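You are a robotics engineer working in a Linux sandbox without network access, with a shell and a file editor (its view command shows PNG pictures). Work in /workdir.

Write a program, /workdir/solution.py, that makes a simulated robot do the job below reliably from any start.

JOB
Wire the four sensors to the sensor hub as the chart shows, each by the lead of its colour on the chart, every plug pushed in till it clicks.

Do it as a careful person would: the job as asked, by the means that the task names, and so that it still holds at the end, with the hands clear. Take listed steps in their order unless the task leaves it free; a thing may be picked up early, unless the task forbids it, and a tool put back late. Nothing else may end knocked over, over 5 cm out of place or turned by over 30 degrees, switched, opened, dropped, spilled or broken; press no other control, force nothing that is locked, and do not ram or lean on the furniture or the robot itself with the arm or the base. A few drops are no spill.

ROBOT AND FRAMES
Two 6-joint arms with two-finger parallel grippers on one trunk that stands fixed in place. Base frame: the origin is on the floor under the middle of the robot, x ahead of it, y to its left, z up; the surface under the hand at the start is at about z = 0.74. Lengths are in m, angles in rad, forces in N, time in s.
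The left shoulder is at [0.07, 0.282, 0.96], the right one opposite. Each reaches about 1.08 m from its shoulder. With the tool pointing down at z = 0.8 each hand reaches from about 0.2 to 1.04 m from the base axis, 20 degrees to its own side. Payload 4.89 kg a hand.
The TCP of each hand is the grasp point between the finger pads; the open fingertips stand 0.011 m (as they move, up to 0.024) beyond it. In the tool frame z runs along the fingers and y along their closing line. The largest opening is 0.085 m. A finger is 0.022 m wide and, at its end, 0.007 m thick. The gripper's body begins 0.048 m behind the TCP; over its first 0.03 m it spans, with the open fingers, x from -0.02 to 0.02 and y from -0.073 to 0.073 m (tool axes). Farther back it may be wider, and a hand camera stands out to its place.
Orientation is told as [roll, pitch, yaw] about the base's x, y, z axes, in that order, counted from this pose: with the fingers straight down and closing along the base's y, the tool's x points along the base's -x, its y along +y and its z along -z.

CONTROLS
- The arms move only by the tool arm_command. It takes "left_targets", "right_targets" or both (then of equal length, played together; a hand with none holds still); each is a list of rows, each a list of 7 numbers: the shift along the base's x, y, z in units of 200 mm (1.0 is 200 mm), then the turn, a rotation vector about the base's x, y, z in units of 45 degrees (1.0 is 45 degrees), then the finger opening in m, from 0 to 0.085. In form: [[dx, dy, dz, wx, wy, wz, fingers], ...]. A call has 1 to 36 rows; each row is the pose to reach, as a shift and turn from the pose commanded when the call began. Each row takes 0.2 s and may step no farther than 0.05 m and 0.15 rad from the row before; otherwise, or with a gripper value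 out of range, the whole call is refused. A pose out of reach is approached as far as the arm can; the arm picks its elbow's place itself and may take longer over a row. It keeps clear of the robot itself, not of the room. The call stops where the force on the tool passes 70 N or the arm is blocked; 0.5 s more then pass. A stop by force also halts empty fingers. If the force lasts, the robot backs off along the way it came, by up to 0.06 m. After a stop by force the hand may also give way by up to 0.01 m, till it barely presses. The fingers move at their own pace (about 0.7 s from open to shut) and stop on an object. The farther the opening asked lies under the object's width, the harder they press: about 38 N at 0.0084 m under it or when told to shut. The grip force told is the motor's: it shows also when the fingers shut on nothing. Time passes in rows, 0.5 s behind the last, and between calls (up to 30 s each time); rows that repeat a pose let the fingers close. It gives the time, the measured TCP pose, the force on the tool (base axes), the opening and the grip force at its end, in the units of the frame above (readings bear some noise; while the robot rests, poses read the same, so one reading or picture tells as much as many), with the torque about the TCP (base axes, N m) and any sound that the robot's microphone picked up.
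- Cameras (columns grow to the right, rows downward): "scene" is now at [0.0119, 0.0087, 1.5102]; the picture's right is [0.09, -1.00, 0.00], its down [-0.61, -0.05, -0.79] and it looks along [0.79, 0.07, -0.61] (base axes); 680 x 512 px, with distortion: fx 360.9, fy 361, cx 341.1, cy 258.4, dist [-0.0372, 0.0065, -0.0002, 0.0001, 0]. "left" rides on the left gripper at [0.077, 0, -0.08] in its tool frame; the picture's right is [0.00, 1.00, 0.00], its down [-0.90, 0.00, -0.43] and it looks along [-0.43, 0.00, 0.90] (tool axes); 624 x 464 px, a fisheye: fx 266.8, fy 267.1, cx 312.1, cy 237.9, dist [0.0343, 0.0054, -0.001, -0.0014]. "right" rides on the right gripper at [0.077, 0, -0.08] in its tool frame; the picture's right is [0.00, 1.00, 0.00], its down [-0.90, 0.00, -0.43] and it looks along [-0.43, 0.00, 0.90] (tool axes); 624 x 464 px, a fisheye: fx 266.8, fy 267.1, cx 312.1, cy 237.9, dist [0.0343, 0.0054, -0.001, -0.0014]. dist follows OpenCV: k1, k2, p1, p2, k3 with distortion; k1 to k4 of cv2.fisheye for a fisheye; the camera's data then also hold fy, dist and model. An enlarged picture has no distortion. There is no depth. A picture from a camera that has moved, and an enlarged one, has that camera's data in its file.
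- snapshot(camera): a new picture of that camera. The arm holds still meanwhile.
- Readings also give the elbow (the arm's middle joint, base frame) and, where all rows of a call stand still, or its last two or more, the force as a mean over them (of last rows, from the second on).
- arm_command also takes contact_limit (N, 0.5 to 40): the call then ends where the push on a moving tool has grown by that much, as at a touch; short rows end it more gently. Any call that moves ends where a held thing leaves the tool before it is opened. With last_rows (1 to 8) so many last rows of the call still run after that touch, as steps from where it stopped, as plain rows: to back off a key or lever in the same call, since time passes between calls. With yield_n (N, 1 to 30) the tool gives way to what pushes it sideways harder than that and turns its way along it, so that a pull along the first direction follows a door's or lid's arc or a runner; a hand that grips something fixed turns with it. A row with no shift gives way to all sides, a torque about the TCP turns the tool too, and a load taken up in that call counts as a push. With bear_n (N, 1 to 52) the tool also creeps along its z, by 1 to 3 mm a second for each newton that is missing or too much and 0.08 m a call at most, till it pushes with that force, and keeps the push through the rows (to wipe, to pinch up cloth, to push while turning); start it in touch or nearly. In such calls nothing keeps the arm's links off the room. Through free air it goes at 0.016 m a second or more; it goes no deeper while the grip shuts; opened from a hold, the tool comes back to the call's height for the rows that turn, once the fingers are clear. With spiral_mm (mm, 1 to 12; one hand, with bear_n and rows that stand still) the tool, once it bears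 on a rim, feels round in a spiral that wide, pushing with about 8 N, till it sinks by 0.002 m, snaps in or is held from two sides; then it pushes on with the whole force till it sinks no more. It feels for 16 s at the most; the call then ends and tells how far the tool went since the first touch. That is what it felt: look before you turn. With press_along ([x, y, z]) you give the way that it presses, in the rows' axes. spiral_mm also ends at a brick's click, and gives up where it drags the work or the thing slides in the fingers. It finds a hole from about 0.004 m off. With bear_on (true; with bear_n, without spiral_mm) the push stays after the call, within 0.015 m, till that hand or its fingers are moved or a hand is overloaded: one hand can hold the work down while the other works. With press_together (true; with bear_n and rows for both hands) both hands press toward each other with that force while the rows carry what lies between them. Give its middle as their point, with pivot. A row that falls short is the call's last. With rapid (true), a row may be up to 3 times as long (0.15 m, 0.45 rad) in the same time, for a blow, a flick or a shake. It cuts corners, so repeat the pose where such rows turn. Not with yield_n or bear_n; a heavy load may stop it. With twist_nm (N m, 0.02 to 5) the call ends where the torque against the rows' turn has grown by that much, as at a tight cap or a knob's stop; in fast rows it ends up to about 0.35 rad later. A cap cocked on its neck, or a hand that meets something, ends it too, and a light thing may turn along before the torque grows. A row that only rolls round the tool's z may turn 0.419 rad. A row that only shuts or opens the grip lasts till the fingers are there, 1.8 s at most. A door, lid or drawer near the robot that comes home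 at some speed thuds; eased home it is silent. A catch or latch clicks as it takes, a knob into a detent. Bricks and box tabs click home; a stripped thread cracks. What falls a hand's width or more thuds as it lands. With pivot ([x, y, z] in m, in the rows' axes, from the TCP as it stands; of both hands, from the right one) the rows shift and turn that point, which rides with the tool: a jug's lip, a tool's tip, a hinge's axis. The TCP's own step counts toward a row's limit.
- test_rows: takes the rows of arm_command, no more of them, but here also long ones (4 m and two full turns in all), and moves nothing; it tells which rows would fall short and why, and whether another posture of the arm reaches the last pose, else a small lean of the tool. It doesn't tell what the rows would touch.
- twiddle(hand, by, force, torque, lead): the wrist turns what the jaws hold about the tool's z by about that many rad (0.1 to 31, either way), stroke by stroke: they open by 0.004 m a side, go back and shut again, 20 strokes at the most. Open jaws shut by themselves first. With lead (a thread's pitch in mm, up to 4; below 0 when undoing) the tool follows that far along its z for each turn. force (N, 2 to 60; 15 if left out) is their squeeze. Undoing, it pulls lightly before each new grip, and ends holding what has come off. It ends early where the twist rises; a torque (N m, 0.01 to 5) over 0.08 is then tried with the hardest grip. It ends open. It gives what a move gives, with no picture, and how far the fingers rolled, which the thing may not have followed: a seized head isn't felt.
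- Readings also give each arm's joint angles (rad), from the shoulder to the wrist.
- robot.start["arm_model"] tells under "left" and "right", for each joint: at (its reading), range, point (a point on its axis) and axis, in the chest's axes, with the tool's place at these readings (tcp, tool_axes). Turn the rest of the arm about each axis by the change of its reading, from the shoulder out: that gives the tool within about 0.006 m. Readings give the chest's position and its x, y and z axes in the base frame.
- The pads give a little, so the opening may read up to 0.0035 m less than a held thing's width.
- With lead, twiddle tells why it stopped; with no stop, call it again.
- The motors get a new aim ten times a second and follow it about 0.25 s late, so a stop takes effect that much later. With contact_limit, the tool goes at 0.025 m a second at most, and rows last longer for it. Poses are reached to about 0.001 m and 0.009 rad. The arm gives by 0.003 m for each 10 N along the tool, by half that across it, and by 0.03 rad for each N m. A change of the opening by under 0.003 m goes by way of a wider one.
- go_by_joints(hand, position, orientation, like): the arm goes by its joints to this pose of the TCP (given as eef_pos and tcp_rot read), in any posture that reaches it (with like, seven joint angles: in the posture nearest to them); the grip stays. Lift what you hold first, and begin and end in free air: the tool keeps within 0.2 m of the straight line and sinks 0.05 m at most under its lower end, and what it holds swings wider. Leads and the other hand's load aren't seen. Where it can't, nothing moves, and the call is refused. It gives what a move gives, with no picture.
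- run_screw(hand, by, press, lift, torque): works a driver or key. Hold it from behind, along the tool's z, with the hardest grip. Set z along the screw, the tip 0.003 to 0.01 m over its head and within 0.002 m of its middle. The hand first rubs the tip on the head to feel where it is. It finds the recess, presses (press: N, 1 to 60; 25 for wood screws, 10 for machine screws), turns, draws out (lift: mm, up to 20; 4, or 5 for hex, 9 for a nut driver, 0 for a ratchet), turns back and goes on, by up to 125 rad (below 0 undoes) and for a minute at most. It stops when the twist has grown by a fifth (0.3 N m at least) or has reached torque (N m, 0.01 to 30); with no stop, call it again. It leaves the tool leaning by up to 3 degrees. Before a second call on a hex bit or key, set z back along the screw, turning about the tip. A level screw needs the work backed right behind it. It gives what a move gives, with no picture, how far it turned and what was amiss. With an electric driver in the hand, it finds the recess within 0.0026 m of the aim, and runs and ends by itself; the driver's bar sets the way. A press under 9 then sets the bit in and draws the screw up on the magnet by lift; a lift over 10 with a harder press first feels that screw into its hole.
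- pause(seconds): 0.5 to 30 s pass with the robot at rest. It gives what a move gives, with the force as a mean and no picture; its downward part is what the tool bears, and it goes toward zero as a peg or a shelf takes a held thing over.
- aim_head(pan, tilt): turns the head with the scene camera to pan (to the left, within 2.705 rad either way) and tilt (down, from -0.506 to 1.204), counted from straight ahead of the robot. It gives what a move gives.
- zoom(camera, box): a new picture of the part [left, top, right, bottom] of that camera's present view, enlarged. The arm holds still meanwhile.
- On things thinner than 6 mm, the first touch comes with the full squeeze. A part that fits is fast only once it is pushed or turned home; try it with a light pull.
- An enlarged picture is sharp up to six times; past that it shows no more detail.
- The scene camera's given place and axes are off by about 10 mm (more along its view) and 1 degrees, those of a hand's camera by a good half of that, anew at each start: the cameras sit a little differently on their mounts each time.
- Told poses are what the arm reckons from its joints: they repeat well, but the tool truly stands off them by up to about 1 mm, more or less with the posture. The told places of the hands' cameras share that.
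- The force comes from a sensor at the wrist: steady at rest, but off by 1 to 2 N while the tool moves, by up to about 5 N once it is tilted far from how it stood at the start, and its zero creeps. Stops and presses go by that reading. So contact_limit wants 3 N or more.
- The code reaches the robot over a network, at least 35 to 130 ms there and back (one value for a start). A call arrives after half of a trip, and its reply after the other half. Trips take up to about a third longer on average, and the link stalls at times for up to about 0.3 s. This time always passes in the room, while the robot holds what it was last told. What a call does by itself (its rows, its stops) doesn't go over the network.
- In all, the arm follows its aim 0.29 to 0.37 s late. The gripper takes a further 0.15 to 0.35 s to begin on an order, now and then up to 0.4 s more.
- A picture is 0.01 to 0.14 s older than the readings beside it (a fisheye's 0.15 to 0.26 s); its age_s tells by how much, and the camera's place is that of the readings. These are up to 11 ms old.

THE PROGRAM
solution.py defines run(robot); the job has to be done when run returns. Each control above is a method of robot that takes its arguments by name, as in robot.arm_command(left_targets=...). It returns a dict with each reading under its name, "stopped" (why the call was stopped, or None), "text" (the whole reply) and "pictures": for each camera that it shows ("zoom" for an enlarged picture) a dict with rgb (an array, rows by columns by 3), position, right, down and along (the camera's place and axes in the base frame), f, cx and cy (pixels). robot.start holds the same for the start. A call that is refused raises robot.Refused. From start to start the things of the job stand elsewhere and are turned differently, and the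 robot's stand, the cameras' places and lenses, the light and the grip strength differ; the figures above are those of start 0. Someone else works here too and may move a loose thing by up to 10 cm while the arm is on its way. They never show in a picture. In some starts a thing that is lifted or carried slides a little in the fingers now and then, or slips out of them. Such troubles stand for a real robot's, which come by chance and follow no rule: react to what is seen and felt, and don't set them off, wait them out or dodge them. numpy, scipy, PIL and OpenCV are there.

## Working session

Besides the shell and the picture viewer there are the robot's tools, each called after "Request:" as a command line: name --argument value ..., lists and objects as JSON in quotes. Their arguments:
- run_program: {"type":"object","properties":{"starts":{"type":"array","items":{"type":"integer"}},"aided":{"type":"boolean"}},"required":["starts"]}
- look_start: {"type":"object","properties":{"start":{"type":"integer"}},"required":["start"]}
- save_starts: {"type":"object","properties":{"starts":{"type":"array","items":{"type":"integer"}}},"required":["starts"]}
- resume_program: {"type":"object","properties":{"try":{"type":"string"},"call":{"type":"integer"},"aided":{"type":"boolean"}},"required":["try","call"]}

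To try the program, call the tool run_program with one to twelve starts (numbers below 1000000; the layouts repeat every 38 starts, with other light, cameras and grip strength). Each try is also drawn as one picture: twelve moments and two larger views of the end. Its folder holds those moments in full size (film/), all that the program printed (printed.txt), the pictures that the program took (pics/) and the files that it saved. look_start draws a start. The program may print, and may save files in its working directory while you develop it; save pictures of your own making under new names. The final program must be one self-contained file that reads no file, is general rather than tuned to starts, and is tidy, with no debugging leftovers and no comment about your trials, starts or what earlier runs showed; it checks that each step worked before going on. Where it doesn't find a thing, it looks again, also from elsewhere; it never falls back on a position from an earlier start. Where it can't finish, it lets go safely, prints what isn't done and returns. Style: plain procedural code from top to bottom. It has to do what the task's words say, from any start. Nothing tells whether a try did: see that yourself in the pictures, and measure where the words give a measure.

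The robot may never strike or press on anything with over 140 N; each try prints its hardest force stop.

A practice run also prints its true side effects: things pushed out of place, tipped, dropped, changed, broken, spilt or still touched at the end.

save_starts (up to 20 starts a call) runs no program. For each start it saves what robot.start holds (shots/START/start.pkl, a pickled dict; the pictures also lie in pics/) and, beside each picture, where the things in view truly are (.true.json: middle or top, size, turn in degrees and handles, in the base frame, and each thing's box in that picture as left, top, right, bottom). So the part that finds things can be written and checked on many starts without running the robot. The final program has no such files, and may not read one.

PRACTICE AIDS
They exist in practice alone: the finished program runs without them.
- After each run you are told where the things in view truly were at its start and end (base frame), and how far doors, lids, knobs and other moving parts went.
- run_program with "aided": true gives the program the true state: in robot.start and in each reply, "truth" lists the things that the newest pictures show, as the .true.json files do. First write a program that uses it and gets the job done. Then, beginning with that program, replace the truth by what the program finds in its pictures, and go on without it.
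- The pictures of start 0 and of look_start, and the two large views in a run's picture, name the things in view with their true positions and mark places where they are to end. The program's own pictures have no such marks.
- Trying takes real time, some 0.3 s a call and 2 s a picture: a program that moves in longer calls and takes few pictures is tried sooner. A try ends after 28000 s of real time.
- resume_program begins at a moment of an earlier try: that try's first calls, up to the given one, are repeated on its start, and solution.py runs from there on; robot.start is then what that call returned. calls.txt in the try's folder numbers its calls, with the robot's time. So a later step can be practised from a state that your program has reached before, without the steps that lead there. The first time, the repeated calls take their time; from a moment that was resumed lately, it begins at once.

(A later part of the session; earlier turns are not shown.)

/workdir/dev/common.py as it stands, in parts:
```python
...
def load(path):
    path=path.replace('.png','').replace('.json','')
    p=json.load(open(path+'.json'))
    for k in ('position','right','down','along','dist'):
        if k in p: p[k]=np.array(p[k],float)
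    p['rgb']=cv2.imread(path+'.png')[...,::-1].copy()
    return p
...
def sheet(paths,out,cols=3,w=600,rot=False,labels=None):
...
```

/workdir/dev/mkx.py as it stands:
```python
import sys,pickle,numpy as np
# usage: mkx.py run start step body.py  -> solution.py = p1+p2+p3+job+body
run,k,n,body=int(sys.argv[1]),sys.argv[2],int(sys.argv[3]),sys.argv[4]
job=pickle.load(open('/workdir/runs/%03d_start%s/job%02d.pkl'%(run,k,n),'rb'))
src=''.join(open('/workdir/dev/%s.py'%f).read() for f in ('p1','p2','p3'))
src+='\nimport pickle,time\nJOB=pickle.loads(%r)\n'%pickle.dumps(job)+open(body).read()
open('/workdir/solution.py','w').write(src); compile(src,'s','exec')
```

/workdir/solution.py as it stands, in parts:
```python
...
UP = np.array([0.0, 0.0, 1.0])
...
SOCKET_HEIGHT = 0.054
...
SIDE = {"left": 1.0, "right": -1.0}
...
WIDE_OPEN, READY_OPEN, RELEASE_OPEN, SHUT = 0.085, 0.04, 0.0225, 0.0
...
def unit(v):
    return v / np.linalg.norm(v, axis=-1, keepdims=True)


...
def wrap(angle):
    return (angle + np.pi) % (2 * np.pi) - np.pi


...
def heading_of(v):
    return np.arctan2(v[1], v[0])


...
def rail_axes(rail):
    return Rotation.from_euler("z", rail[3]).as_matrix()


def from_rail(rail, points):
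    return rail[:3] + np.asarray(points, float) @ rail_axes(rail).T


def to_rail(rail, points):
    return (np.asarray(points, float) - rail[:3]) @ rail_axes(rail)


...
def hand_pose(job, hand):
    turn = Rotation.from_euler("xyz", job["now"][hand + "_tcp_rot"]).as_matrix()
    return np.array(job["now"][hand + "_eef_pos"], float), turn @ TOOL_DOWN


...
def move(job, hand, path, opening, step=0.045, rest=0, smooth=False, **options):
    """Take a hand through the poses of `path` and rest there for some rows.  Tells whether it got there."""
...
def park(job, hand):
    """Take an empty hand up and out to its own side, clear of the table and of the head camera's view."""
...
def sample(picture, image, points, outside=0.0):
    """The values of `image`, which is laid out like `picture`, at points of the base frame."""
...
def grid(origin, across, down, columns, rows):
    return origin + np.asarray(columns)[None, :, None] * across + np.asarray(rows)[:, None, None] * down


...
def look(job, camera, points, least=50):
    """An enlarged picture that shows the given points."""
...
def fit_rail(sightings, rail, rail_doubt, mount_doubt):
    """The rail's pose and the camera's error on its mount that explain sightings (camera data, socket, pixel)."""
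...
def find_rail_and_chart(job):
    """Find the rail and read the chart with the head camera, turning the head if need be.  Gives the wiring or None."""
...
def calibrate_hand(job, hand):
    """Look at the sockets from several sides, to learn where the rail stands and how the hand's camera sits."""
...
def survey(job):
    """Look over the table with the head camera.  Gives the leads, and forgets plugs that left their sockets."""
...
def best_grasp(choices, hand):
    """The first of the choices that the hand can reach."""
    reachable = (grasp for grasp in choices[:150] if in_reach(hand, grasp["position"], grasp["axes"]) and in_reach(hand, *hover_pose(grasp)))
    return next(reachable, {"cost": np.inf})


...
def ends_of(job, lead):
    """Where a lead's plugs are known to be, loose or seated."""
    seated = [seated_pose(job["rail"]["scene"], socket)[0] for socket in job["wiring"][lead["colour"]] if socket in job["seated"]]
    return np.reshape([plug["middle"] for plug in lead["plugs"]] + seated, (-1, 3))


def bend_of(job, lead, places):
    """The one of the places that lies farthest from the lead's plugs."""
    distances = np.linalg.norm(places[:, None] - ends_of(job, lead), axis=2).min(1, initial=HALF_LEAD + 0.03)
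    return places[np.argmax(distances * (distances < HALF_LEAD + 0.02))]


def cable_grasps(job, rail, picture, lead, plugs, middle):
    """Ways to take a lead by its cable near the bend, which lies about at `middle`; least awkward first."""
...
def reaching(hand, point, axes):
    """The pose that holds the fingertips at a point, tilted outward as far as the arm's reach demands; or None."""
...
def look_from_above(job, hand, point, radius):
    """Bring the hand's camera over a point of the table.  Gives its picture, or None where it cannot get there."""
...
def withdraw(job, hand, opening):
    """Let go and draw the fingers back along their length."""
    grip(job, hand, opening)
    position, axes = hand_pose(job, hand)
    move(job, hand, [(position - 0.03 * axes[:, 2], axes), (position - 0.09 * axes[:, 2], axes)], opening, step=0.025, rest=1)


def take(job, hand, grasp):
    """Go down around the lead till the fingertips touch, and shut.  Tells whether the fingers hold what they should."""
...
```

View /workdir/v/a.png

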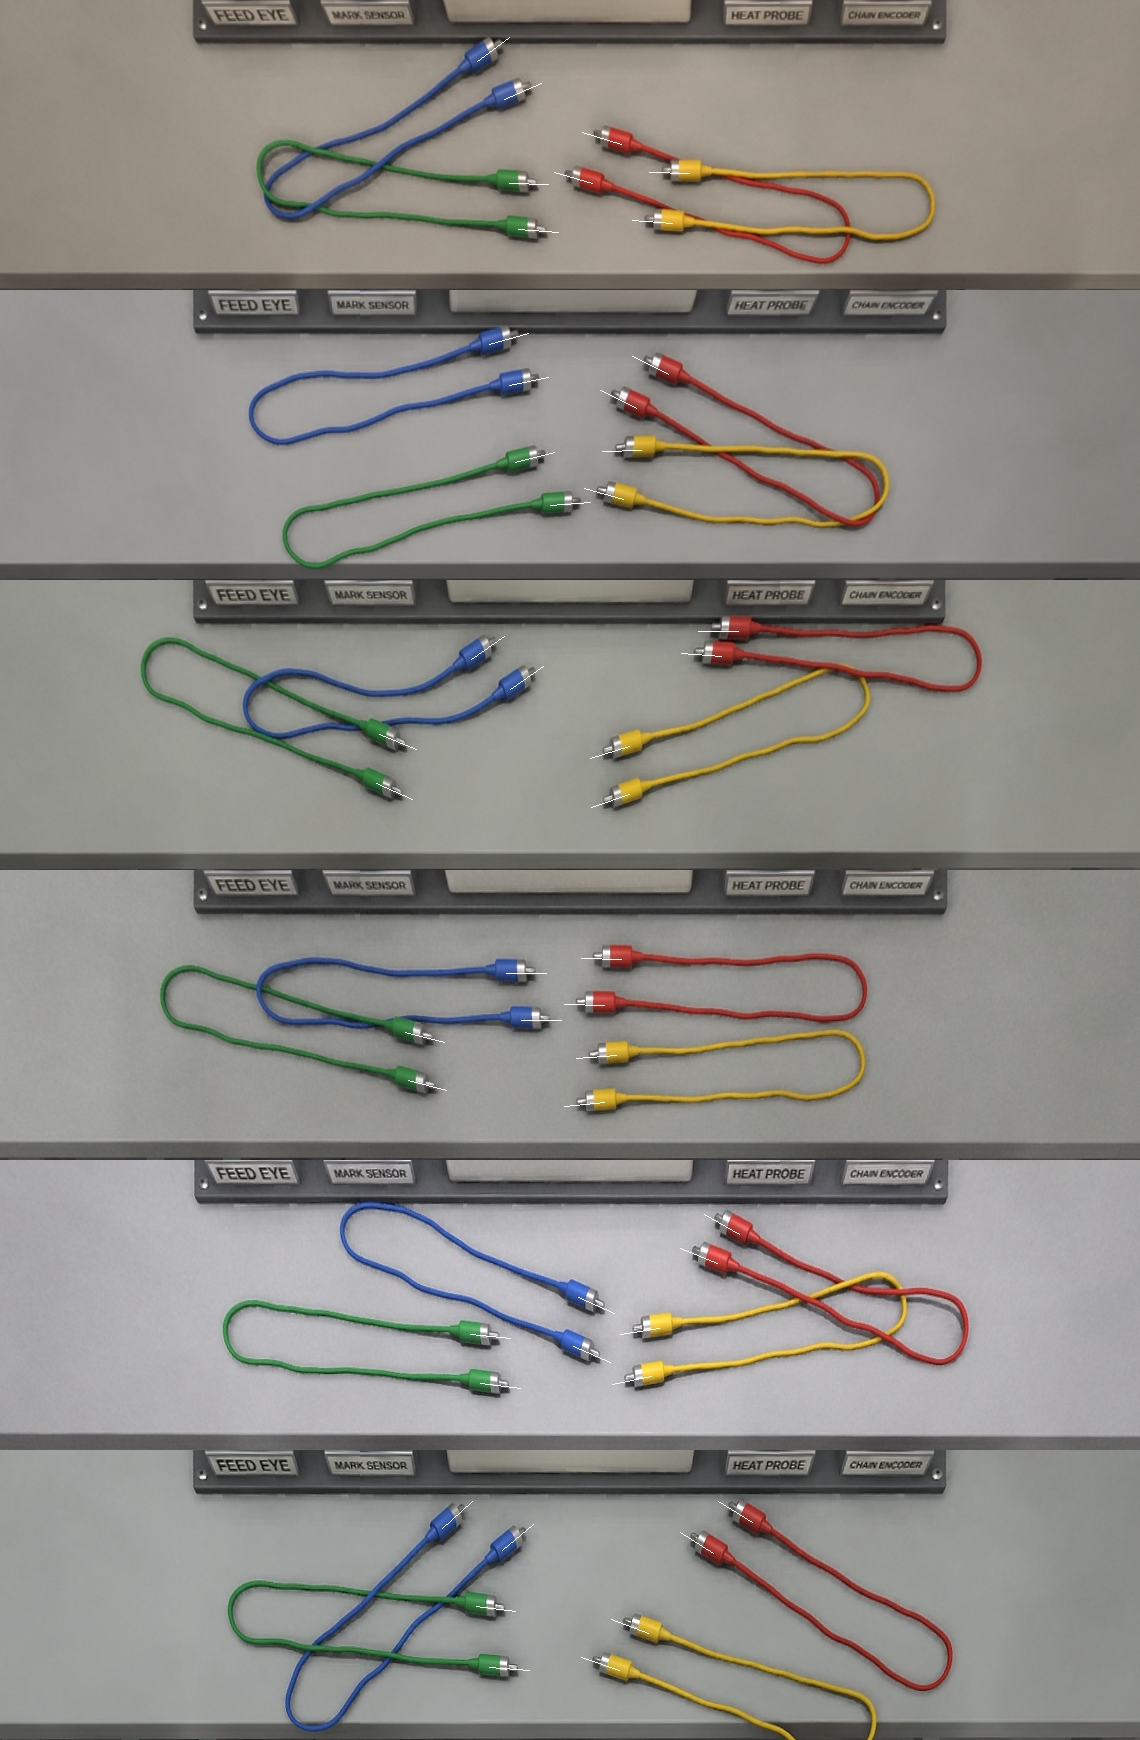

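```bash
cd /workdir && for s in 015_start41 015_start45 023_start47 023_start49 023_start92 023_start66; do echo == $s; grep -E "SURVEY|carry |cable|take|under" runs/$s/log.txt | head -22 | cut -c1-170 | grep -v SURVEY; done; sed -n 60,80p runs/023_start49/calls.txt | cut -c1-120
```

```text
== 015_start41
  46.9 under {'red': ['yellow']}
  46.9  carry green to 0.53
  52.6   cable [-133.  314.  -52.] (array([-131.,  307.,  -51.]), array([-122.,  298.,  -51.]), 'move c0.58 t-277 w18 lean-0 roll0 h-55', 'off 13')
  60.1  take True short 1.2 tcp [-122.6  297.9  -28.2] F [-0.2 -0.5  0.5] op 3.2
  87.1 under {'red': ['yellow']}
  87.1  carry blue to 0.44
  92.1   cable [-187.  298.  -52.] (array([-182.,  300.,  -51.]), array([-179.,  300.,  -51.]), 'move c0.19 t-277 w18 lean-0 roll0 h30', 'off 3')
  99.0  take True short 1.1 tcp [-179.1  299.8  -28.3] F [ 0.2 -0.6  0. ] op 3.6
 125.8 under {'red': ['yellow'], 'green': ['blue']}
 125.8  carry yellow to 0.16
 130.9   cable [-179. -365.  -52.] (array([-186., -363.,  -53.]), array([-189., -360.,  -53.]), 'move c0.21 t-277 w18 lean-0 roll0 h-25', 'off 4')
 137.8  take True short 2.0 tcp [-188.6 -360.   -28.7] F [0.3 0.  0.2] op 3.6
 165.7 under {'green': ['blue']}
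 165.7  carry red to -0.49
 171.2   cable [-209. -279.  -52.] (array([-207., -280.,  -53.]), array([-207., -277.,  -53.]), 'move c0.22 t-277 w18 lean-0 roll0 h-20', 'off 3')
 177.8  take True short 1.9 tcp [-206.7 -277.9  -28.8] F [-0.4 -0.1 -0.9] op 4.0
 205.8 under {'green': ['blue']}
== 015_start45
  47.3 under {'red': ['yellow']}
  47.3  carry green to 0.53
  53.2   cable [-217.  288.  -52.] (array([-224.,  284.,  -51.]), array([-227.,  281.,  -51.]), 'move c0.23 t-277 w18 lean-0 roll0 h30', 'off 4')
  60.4  take True short -0.0 tcp [-226.8  281.4  -29.6] F [ 0.4 -0.1  0.3] op 4.2
  88.5 under {'red': ['yellow']}
  88.5  carry blue to 0.44
  94.3   cable [-102.  320.  -52.] (array([-97., 319., -51.]), array([-100.,  316.,  -51.]), 'move c0.26 t-277 w18 lean-0 roll0 h20', 'off 4')
 101.1  take True short -0.0 tcp [-99.9 316.8 -29.6] F [-0.4  0.1 -0.1] op 4.2
 128.5 under {'red': ['yellow']}
 128.5  carry yellow to 0.16
 133.3   cable [-164. -320.  -52.] (array([-180., -312.,  -52.]), array([-177., -312.,  -52.]), 'move c1.13 t-277 w18 lean-0 roll0 h-15', 'off 3')
 139.9  take True short 4.9 tcp [-177.9 -311.7  -25.6] F [ 0.2 -0.3  0.1] op 3.0
 166.6 under {'red': ['yellow']}
 166.6  carry blue to -0.20
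 171.2   cable [-219.  437.  -52.] (array([-217.,  430.,  -51.]), array([-214.,  427.,  -51.]), 'move c0.18 t-277 w18 lean-0 roll0 h110', 'off 4')
 180.4  take True short 0.1 tcp [-212.8  427.8  -29.5] F [-0.1 -0.1  0.2] op 3.4
 209.8 under {'red': ['yellow']}
== 023_start47
  47.2 under {'green': ['blue']}
  47.2  carry red to -0.52
  52.5   cable [ -55. -412.  -52.] (array([ -56., -413.,  -52.]), array([ -59., -410.,  -52.]), 'move c0.20 t-277 w18 lean-0 roll0 h-15', 'off 4')
  59.3  take True short 1.2 tcp [ -59.3 -410.5  -28.8] F [0.4 0.3 0.1] op 4.0
 102.5 under {'green': ['blue']}
 102.5  carry yellow to -0.44
 107.9   cable [ -73. -298.  -52.] (array([ -77., -299.,  -52.]), array([ -74., -296.,  -52.]), 'move c0.14 t-277 w18 lean-0 roll0 h25', 'off 4')
 114.8  take True short 1.2 tcp [ -73.4 -296.2  -28.8] F [0.3 0.7 0.8] op 4.0
 158.7 under {'green': ['blue']}
 158.7  carry blue to -0.20
 163.8   cable [-97. 328. -52.] (array([-110.,  324.,  -52.]), array([-101.,  324.,  -52.]), 'move c0.36 t-277 w18 lean-0 roll0 h5', 'off 9')
 170.9  take True short 0.9 tcp [-101.1  323.9  -29. ] F [ 0.4 -0.4  0.2] op 3.6
 214.2 under {}
 214.2  carry green to 0.49
 219.0   cable [-29. 408. -52.] (array([-27., 404., -52.]), array([-30., 404., -52.]), 'move c0.22 t-277 w18 lean-0 roll0 h-30', 'off 3')
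 226.0  take True short 1.0 tcp [-30.2 404.2 -28.9] F [ 0.1 -0.5  0.5] op 4.0
 269.6 under {}
== 023_start49
  47.8 under {'green': ['blue']}
  47.8  carry red to -0.52
  53.3   cable [ -93. -297.  -52.] (array([-100., -295.,  -52.]), array([-103., -292.,  -52.]), 'move c0.20 t-277 w18 lean-0 roll0 h-25', 'off 4')
  60.3  take True short 1.8 tcp [-102.8 -291.4  -28.3] F [ 0.3  0.1 -0.1] op 4.0
 105.2 under {'green': ['blue']}
 105.2  carry yellow to -0.44
 110.4   cable [-160. -296.  -52.] (array([-170., -294.,  -52.]), array([-170., -291.,  -52.]), 'move c0.16 t-277 w18 lean-0 roll0 h-15', 'off 3')
 117.4  take True short 1.7 tcp [-168.7 -291.3  -28.4] F [ 0.2 -0.3  0. ] op 4.0
 162.1 under {'green': ['blue']}
 162.1  carry blue to -0.20
 167.1   cable [-95. 314. -52.] (array([-102.,  310.,  -52.]), array([-117.,  295.,  -52.]), 'move c0.59 t-277 w18 lean-0 roll0 h-125', 'off 21')
 176.9  take True short 1.2 tcp [-117.1  295.   -28.8] F [ 0.  -0.1  0.8] op 3.2
 221.6 under {}
 221.6  carry yellow to 0.16
 225.7   cable [-221. -449.  -52.] (array([-219., -441.,  -52.]), array([-216., -438.,  -52.]), 'move c0.12 t-277 w18 lean-0 roll0 h-110', 'off 4')
 234.9  take True short 1.7 tcp [-216.9 -437.3  -28.4] F [0.4 0.3 0.1] op 4.0
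 282.5 under {}
== 023_start92
  48.7 under {'yellow': ['red']}
  48.7  carry green to 0.52
  54.4   cable [-135.  348.  -52.] (array([-133.,  347.,  -51.]), array([-130.,  344.,  -51.]), 'move c0.25 t-277 w18 lean-0 roll0 h-20', 'off 4')
  61.2  take True short 1.0 tcp [-130.4  344.   -28.1] F [ 1.  -0.4  0.5] op 4.1
 105.6 under {'yellow': ['red']}
 105.6  carry red to -0.52
 110.9   cable [-154. -395.  -52.] (array([-149., -396.,  -53.]), array([-149., -393.,  -53.]), 'move c0.17 t-277 w18 lean-0 roll0 h-15', 'off 3')
 117.7  take True short 2.1 tcp [-148.9 -393.8  -28.7] F [-0.6  0.5  0. ] op 3.2
 161.2 under {}
 161.2  carry blue to 0.44
 166.4   cable [-22. 227. -52.] (array([-32., 229., -51.]), array([-38., 229., -51.]), 'move c0.24 t-277 w18 lean-0 roll0 h-5', 'off 6')
 175.2  take True short 1.1 tcp [-38.  229.1 -28. ] F [-0.6  0.4  0. ] op 4.1
 220.6 under {'green': ['blue']}
 220.6  carry yellow to 0.16
 226.1   cable [  -5. -232.  -52.] (array([  -6., -239.,  -53.]), array([ -57., -194.,  -53.]), 'move c1.71 t-277 w18 lean-0 roll0 h-40', 'off 68')
 234.0  take True short 2.2 tcp [ -56.9 -193.6  -28.6] F [-1.1  0.   0.2] op 3.2
 246.2 under {'green': ['blue']}
== 023_start66
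  47.0 under {'blue': ['green']}
  47.0  carry green to 0.52
  52.7   cable [-128.  343.  -52.] (array([-141.,  339.,  -52.]), array([-144.,  336.,  -52.]), 'move c0.20 t-277 w18 lean-0 roll0 h20', 'off 4')
  59.4  take True short 1.5 tcp [-144.2  336.4  -28.9] F [-0.9 -0.6  0.8] op 4.0
 104.6 under {}
 104.6  carry red to -0.52
 109.3   cable [-194. -377.  -52.] (array([-195., -375.,  -51.]), array([-192., -375.,  -51.]), 'move c0.16 t-277 w18 lean-0 roll0 h-30', 'off 3')
 116.2  take True short 1.1 tcp [-191.6 -376.1  -28.4] F [0.2 0.3 0.2] op 4.0
 158.8 under {}
 158.8  carry blue to 0.44
 163.8   cable [-316.  196.  -52.] (array([-308.,  198.,  -52.]), array([-230.,  171.,  -52.]), 'move c2.17 t-277 w18 lean-0 roll0 h-35', 'off 83')
 170.6  take True short 1.7 tcp [-230.8  170.   -28.7] F [-0.7 -0.6  0.8] op 4.0
 182.9 under {}
 182.9  carry blue to 0.44
 187.2   cable [-166.  351.  -52.] (array([-161.,  350.,  -52.]), array([-164.,  347.,  -52.]), 'move c0.24 t-277 w18 lean-0 roll0 h20', 'off 4')
 193.9  take True short 1.6 tcp [-163.3  346.8  -28.8] F [-0.3  0.1  1.2] op 4.0
 237.2 under {'green': ['blue']}
60 142.1 s arm_command
61 149.3 s arm_command
62 154.6 s arm_command
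63 155.9 s arm_command
64 157.8 s arm_command
65 162.1 s arm_command
66 162.2 s zoom
67 162.4 s zoom
68 162.5 s zoom
69 167.1 s arm_command
70 167.2 s zoom
71 172.6 s arm_command
72 174.6 s arm_command
73 175.5 s arm_command
74 176.9 s arm_command
75 183.0 s arm_command
76 190.7 s arm_command
77 195.6 s arm_command
78 201.4 s arm_command
79 208.7 s arm_command
80 214.4 s arm_command
```

```bash
cd /workdir && cat > dev/x5.py <<'E'
np.set_printoptions(precision=0,suppress=True,linewidth=200)
IMS=[]
def show(job,S):
    rail=job['rail']['scene']
    job['head']=job.get('head') or job['robot'].snapshot(camera='scene')['pictures']['scene']
    p=look(job,'scene',from_rail(rail,[[x,S*y,-0.054] for x in (0.08,-0.33) for y in (-0.05,0.66)]))
    G=grid(from_rail(rail,[0,0,-0.05]),-rail_axes(rail)[:,1],-rail_axes(rail)[:,0],np.arange(-0.66,0.05,0.0015) if S>0 else np.arange(-0.05,0.66,0.0015),np.arange(-0.08,0.33,0.0015))
    IMS.append(sample(p,p['rgb'],G)[...,::-1])
def save():
    while len(IMS)%4: IMS.append(IMS[0]*0)
    cv2.imwrite('seq.jpg',np.vstack([np.hstack(IMS[k:k+4]) for k in range(0,len(IMS),4)]))
def one(job,colour,H,X,Y):
    S=1 if colour in('blue','green') else -1; hand='left' if S>0 else 'right'; rail=job['rail'][hand]
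    leads=survey(job); lead=leads[colour]; show(job,S)
    plugs=[p for o in leads.values() for p in o['plugs']]
    bend=bend_of(job,lead,lead['places'])
    picture=look_from_above(job,hand,bend,0.13)
    grasp=best_grasp(cable_grasps(job,rail,picture,lead,plugs,bend),hand)
    print(colour,take(job,hand,grasp))
    p0=grasp['point']+H*UP; goal=from_rail(rail,[X,S*Y,H-SOCKET_HEIGHT])
    along=(grasp['bend']-ends_of(job,lead).mean(0))*[1,1,0]
    spin=wrap(heading_of(goal-p0)-heading_of(along))
    move(job,hand,[reaching(hand,p0,grasp['axes'])],SHUT,step=0.01)
    for s in np.linspace(0,1,7)[1:]:
        move(job,hand,[reaching(hand,p0+s*(goal-p0),Rotation.from_euler('z',spin*min(1,2*s)).as_matrix()@grasp['axes'])],SHUT,step=0.012); show(job,S)
    p,ax=hand_pose(job,hand)
    move(job,hand,[(p-(H-0.004)*UP,ax)],SHUT,step=0.01); withdraw(job,hand,0.018); park(job,hand); show(job,S)
def run(robot):
    job=dict(JOB,robot=robot,now=robot.start,sounds=[]); job['head']=robot.snapshot(camera='scene')['pictures']['scene']
    for a in ARGS: one(job,*a)
    save()
E
cat > dev/mx.sh <<'E'
# usage: mx.sh RUN START STEP body ARGS
python dev/mkx.py $1 $2 $3 $4 && echo "ARGS=$5" >> solution.py
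E
grep -n zoom runs/023_start49/calls.txt | head -20 | tr '\n' ' '; sh dev/mx.sh 23 49 3 dev/x5.py "[('blue',0.02,-0.08,0.61)]"
```

```text
6:6 7.6 s zoom 7:7 8.2 s zoom 9:9 12.0 s zoom 11:11 14.7 s zoom 13:13 17.4 s zoom 15:15 20.4 s zoom 17:17 23.4 s zoom 20:20 31.6 s zoom 22:22 34.3 s zoom 24:24 37.2 s zoom 26:26 40.3 s zoom 28:28 43.2 s zoom 30:30 47.9 s zoom 31:31 48.0 s zoom 32:32 48.2 s zoom 34:34 53.3 s zoom 48:48 105.2 s zoom 49:49 105.4 s zoom 50:50 105.5 s zoom 52:52 110.4 s zoom 
```

Request:
resume_program --try "023_start49" --call 65

```text
start 49: the program crashed; ended at 167 s after 6 calls; force stops 0; side effects: none; picture: runs/025_start49/film.png
truly, at the start (base frame, m): yellow lead middle [0.645, -0.133, 0.743]; yellow plug middle [0.611, 0.019, 0.748], turned 19.0 degrees; yellow plug middle [0.658, 0.007, 0.748], turned 5.0 degrees; green lead middle [0.694, 0.349, 0.743]; green plug middle [0.631, 0.207, 0.748], turned 164.0 degrees; green plug middle [0.68, 0.209, 0.748], turned -171.0 degrees; red lead middle [0.728, -0.135, 0.743]; red plug middle [0.708, 0.02, 0.748], turned 0.0 degrees; red plug middle [0.754, 0.003, 0.748], turned 0.0 degrees; blue lead middle [0.719, 0.247, 0.744]; blue plug middle [0.693, 0.094, 0.748], turned 178.0 degrees; blue plug middle [0.74, 0.109, 0.748], turned -1.0 degrees
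truly, at the end (base frame, m): yellow lead middle [0.702, -0.388, 0.743]; yellow plug middle [0.856, -0.348, 0.748], turned -92.0 degrees; yellow plug middle [0.837, -0.406, 0.748], turned 97.0 degrees; green lead middle [0.694, 0.349, 0.743]; green plug middle [0.631, 0.207, 0.748], turned 164.0 degrees; green plug middle [0.68, 0.209, 0.748], turned -171.0 degrees; red lead middle [0.698, -0.472, 0.743]; red plug middle [0.85, -0.423, 0.748], turned -89.0 degrees; red plug middle [0.836, -0.499, 0.748], turned 93.0 degrees; blue lead middle [0.719, 0.247, 0.744]; blue plug middle [0.693, 0.094, 0.748], turned 178.0 degrees; blue plug middle [0.74, 0.109, 0.748], turned -1.0 degrees; wiring chart middle [1.085, 0.164, 0.903], turned -78.0 degrees
Traceback (most recent call last):
  File "solution.py", line 1335, in run
    for a in ARGS: one(job,*a)
                   ~~~^^^^^^^^
  File "solution.py", line 1322, in one
    picture=look_from_above(job,hand,bend,0.13)
  File "solution.py", line 1052, in look_from_above
    return look(job, hand, point + radius * direction(np.arange(8) * np.pi / 4))
  File "solution.py", line 273, in look
    view = camera_now(job, camera)
  File "solution.py", line 268, in camera_now
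    return dict(job["robot"].start["pictures"][camera], position=position + axes @ CAMERA_PLACE, right=right, down=down, along=along)
                ~~~~~~~~~~~~~~~~~~~~~~~~~~~~~~^^^^^^^^
KeyError: 'left'
```

```bash
cd /workdir && python - <<'E'
s=open('dev/x5.py').read()
s=s.replace("    for a in ARGS","    robot.start['pictures']={c:robot.snapshot(camera=c)['pictures'][c] for c in ('left','right')}\n    for a in ARGS")
open('dev/x5.py','w').write(s)
E
sh dev/mx.sh 23 49 3 dev/x5.py "[('blue',0.02,-0.08,0.61)]"
```

```text
(no output)
```

Request:
resume_program --try "023_start49" --call 65

```text
start 49: the program ran to its end; ended at 198 s after 31 calls; force stops 0; side effects: none; picture: runs/026_start49/film.png
truly, at the start (base frame, m): yellow lead middle [0.645, -0.133, 0.743]; yellow plug middle [0.611, 0.019, 0.748], turned 19.0 degrees; yellow plug middle [0.658, 0.007, 0.748], turned 5.0 degrees; green lead middle [0.694, 0.349, 0.743]; green plug middle [0.631, 0.207, 0.748], turned 164.0 degrees; green plug middle [0.68, 0.209, 0.748], turned -171.0 degrees; red lead middle [0.728, -0.135, 0.743]; red plug middle [0.708, 0.02, 0.748], turned 0.0 degrees; red plug middle [0.754, 0.003, 0.748], turned 0.0 degrees; blue lead middle [0.719, 0.247, 0.744]; blue plug middle [0.693, 0.094, 0.748], turned 178.0 degrees; blue plug middle [0.74, 0.109, 0.748], turned -1.0 degrees
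truly, at the end (base frame, m): yellow lead middle [0.702, -0.388, 0.743]; yellow plug middle [0.856, -0.348, 0.748], turned -92.0 degrees; yellow plug middle [0.837, -0.406, 0.748], turned 97.0 degrees; green lead middle [0.675, 0.451, 0.745]; green plug middle [0.646, 0.292, 0.748], turned 172.0 degrees; green plug middle [0.666, 0.324, 0.748], turned 166.0 degrees; red lead middle [0.698, -0.472, 0.743]; red plug middle [0.85, -0.423, 0.748], turned -89.0 degrees; red plug middle [0.836, -0.499, 0.748], turned 93.0 degrees; blue lead middle [0.742, 0.565, 0.744]; blue plug middle [0.705, 0.413, 0.748], turned 1.0 degrees; blue plug middle [0.761, 0.426, 0.748], turned -5.0 degrees
blue True
```

View /workdir/runs/026_start49/seq.jpg

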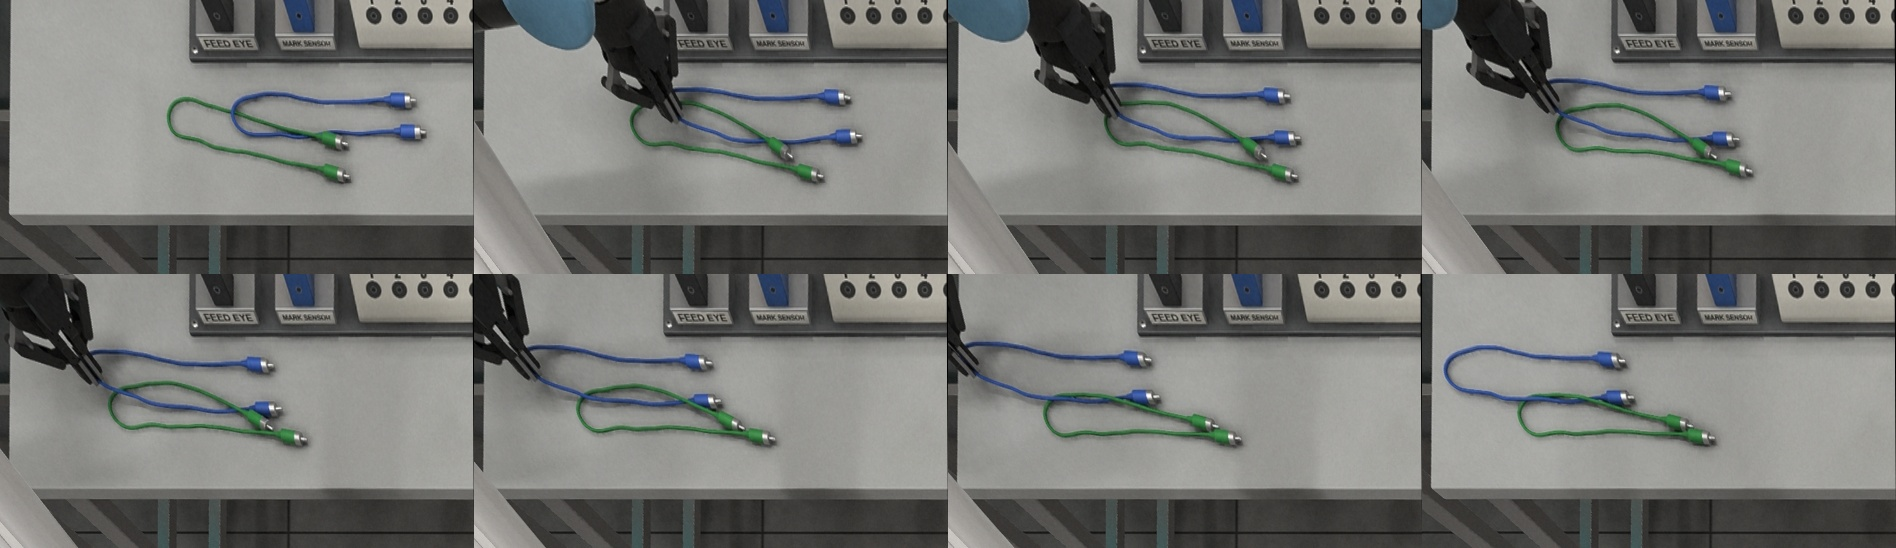

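```bash
cd /workdir && ls shots/5 shots/5/pics; python - <<'E'
import sys; sys.path.insert(0,'/workdir/dev')
from common import *
exec(open('dev/p1.py').read())
import pickle
ims=[];lab=[]
for k in range(38):
    st=pickle.load(open('shots/%d/start.pkl'%k,'rb')); p=st['pictures']['scene']
    p={a:(np.array(b) if isinstance(b,list) else b) for a,b in p.items()}
    T=json.load(open(glob.glob('shots/%d/pics/*scene.true.json'%k)[0]))
    T=T if isinstance(T,list) else T.get('things',T)
    pl=np.array([t['centre'] for t in T if 'lead' in t['name']]); c=pl.mean(0); c[2]=0.742
    G=grid(c,np.array([0,-1.,0]),np.array([-1.,0,0]),np.arange(-0.47,0.47,0.002),np.arange(-0.14,0.14,0.002))
    ims.append(sample(p,p['rgb'],G)[...,::-1]); lab.append(str(k))
sheet(ims,'v/a.png',4,470,labels=lab)
E
```

```text
shots/5:
pics
start.pkl

shots/5/pics:
000_left.json
000_left.png
000_left.true.json
000_right.json
000_right.png
000_right.true.json
000_scene.json
000_scene.png
000_scene.true.json
```

View /workdir/v/a.png

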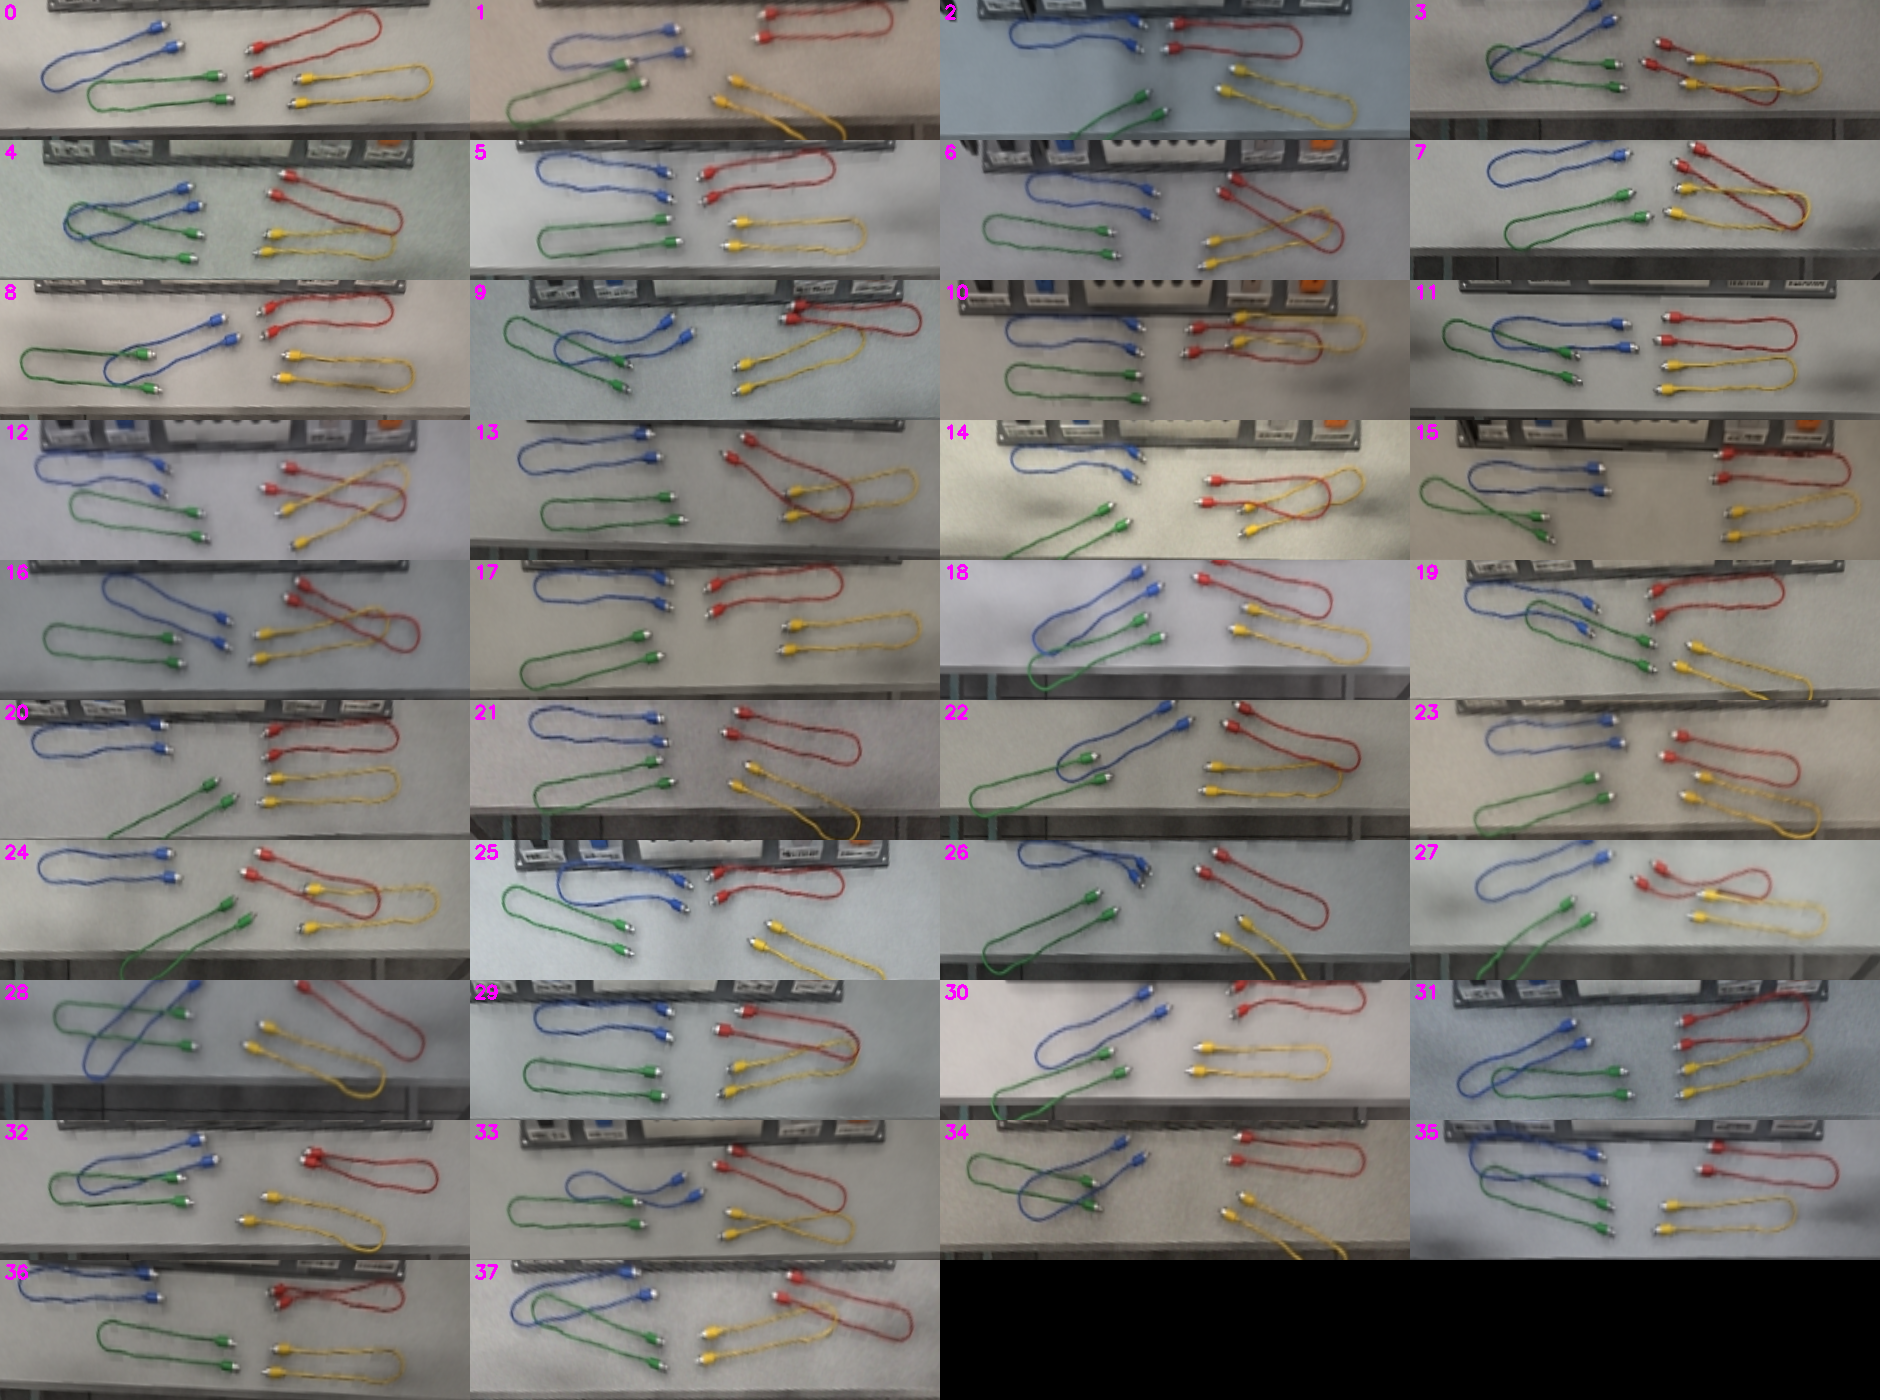

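```bash
cd /workdir && cat > dev/x6.py <<'E'
np.set_printoptions(precision=0,suppress=True,linewidth=200)
IMS=[]
def show(job,S):
    rail=job['rail']['scene']
    p=look(job,'scene',from_rail(rail,[[x,S*y,-0.054] for x in (0.08,-0.33) for y in (-0.05,0.66)]))
    G=grid(from_rail(rail,[0,0,-0.05]),-rail_axes(rail)[:,1],-rail_axes(rail)[:,0],np.arange(-0.66,0.05,0.0015) if S>0 else np.arange(-0.05,0.66,0.0015),np.arange(-0.06,0.27,0.0015))
    IMS.append(sample(p,p['rgb'],G)[...,::-1])
def one(job,leads,colour,other,S):
    hand='left' if S>0 else 'right'; rail=job['rail'][hand]
    lead=leads[colour]; show(job,S)
    plugs=[p for o in leads.values() for p in o['plugs']]
    bend=bend_of(job,lead,lead['places'])
    picture=look_from_above(job,hand,bend,0.13)
    grasp=best_grasp(cable_grasps(job,rail,picture,lead,plugs,bend),hand)
    if not take(job,hand,grasp):
        print('take failed'); withdraw(job,hand,0.018); park(job,hand); del IMS[-1]; return
    p0=grasp['point']; ends=ends_of(job,lead).mean(0); along=(ends-grasp['bend'])*[1,1,0]
    def go(way,step): move(job,hand,[reaching(hand,p,Rotation.from_euler('z',t).as_matrix()@grasp['axes']) for p,t in way],SHUT,step=step,smooth=True)
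    if V==1:
        goal=from_rail(rail,[-0.07,S*0.6,0.04-SOCKET_HEIGHT]); a2=0.25*unit((ends-goal)*[1,1,0]); spin=wrap(heading_of(a2)-heading_of(along))
        go([(p0+0.03*UP+0.1*(goal-p0),0.1*spin),(p0+0.02*UP+0.5*(goal-p0),spin),(goal,spin)],0.015); show(job,S)
        go([(goal+(1-np.cos(a))*a2+0.17*np.sin(a)*UP,spin) for a in (0.4,0.8,1.2,1.57)],0.02); show(job,S)
        go([(goal+a2+0.29*UP,spin)],0.004); show(job,S)
    if V==2:
        goal=from_rail(rail,[-0.08,S*0.5,-SOCKET_HEIGHT]); spin=wrap(heading_of(ends-goal)-heading_of(along))
        go([(p0+np.sin(a)*(goal-p0)+(0.03+0.18*(1-np.cos(a)))*UP,spin*np.sin(a)) for a in (0.15,0.4,0.8,1.2)],0.015); show(job,S)
        go([(goal+0.22*UP,spin)],0.01); show(job,S)
        go([(goal+0.33*UP,spin)],0.004); show(job,S)
    if V==0:
        go([(p0+(1-np.cos(a))*along+0.21*np.sin(a)*UP,0) for a in (0.4,0.8)],0.02); show(job,S)
        go([(p0+(1-np.cos(a))*along+0.21*np.sin(a)*UP,0) for a in (1.2,1.57)],0.02); show(job,S)
        go([(p0+along+0.33*UP,0)],0.004); show(job,S)
    p,ax=hand_pose(job,hand)
    move(job,hand,[(np.r_[0.45,S*0.6,1.15],ax)],SHUT,step=0.025,smooth=True); show(job,S)
    L=survey(job)[other]; r=job['rail']['scene']
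    print(colour,'left',other,[to_rail(r,p['middle'])[:2]*1000 for p in leads[other]['plugs']],'->',[to_rail(r,p['middle'])[:2]*1000 for p in L['plugs']])
def run(robot):
    job = {"robot": robot, "now": robot.start, "sounds": [], "rail": {}, "seated": set(), "setbacks": [], "laid": {},
           "carries": [], "given up": set(), "fix": {camera: np.zeros(6) for camera in ("scene", "left", "right")}}
    for hand in SIDE: park(job, hand)
    job["wiring"] = find_rail_and_chart(job)
    [calibrate_hand(job, hand) for hand in SIDE]
    rail = (job["rail"]["left"] + job["rail"]["right"]) / 2
    job["rail"]["scene"], job["fix"]["scene"], _ = fit_rail(job["head sightings"], rail, [1e-4] * 4, [0.008, 0.012])
    pickle.dump({k: job[k] for k in ('rail', 'fix', 'wiring', 'seated', 'setbacks', 'laid', 'carries')}, open('job01.pkl', 'wb'))
    leads=survey(job)
    for S,(a,b) in ((1,('green','blue')),(-1,('red','yellow'))):
        d=np.linalg.norm(leads[a]['places'][:,None]-leads[b]['places'],axis=2).min(1)
        if (d<0.008).sum()>=3:
            if b in leads[a]['under']: a,b=b,a
            one(job,leads,a,b,S)
    if IMS: cv2.imwrite('seq.jpg',np.vstack([np.hstack(IMS[k:k+5]) for k in range(0,len(IMS),5)]))
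E
cat > dev/sq.py <<'E'
import sys,cv2,numpy as np,glob
ims=[]
for k in sys.argv[2:]:
    f='/workdir/runs/%03d_start%s/seq.jpg'%(int(sys.argv[1]),k); im=cv2.imread(f)
    if im is None: continue
    im=cv2.resize(im,(1800,im.shape[0]*1800//im.shape[1]),interpolation=cv2.INTER_AREA); cv2.putText(im,k,(4,18),0,0.6,(255,0,255),2); ims.append(im)
cv2.imwrite('/workdir/v/a.png',np.vstack(ims))
E
sh dev/mx.sh 23 49 3 dev/x6.py "0" && echo "V=2" >> solution.py
```

```text
(no output)
```

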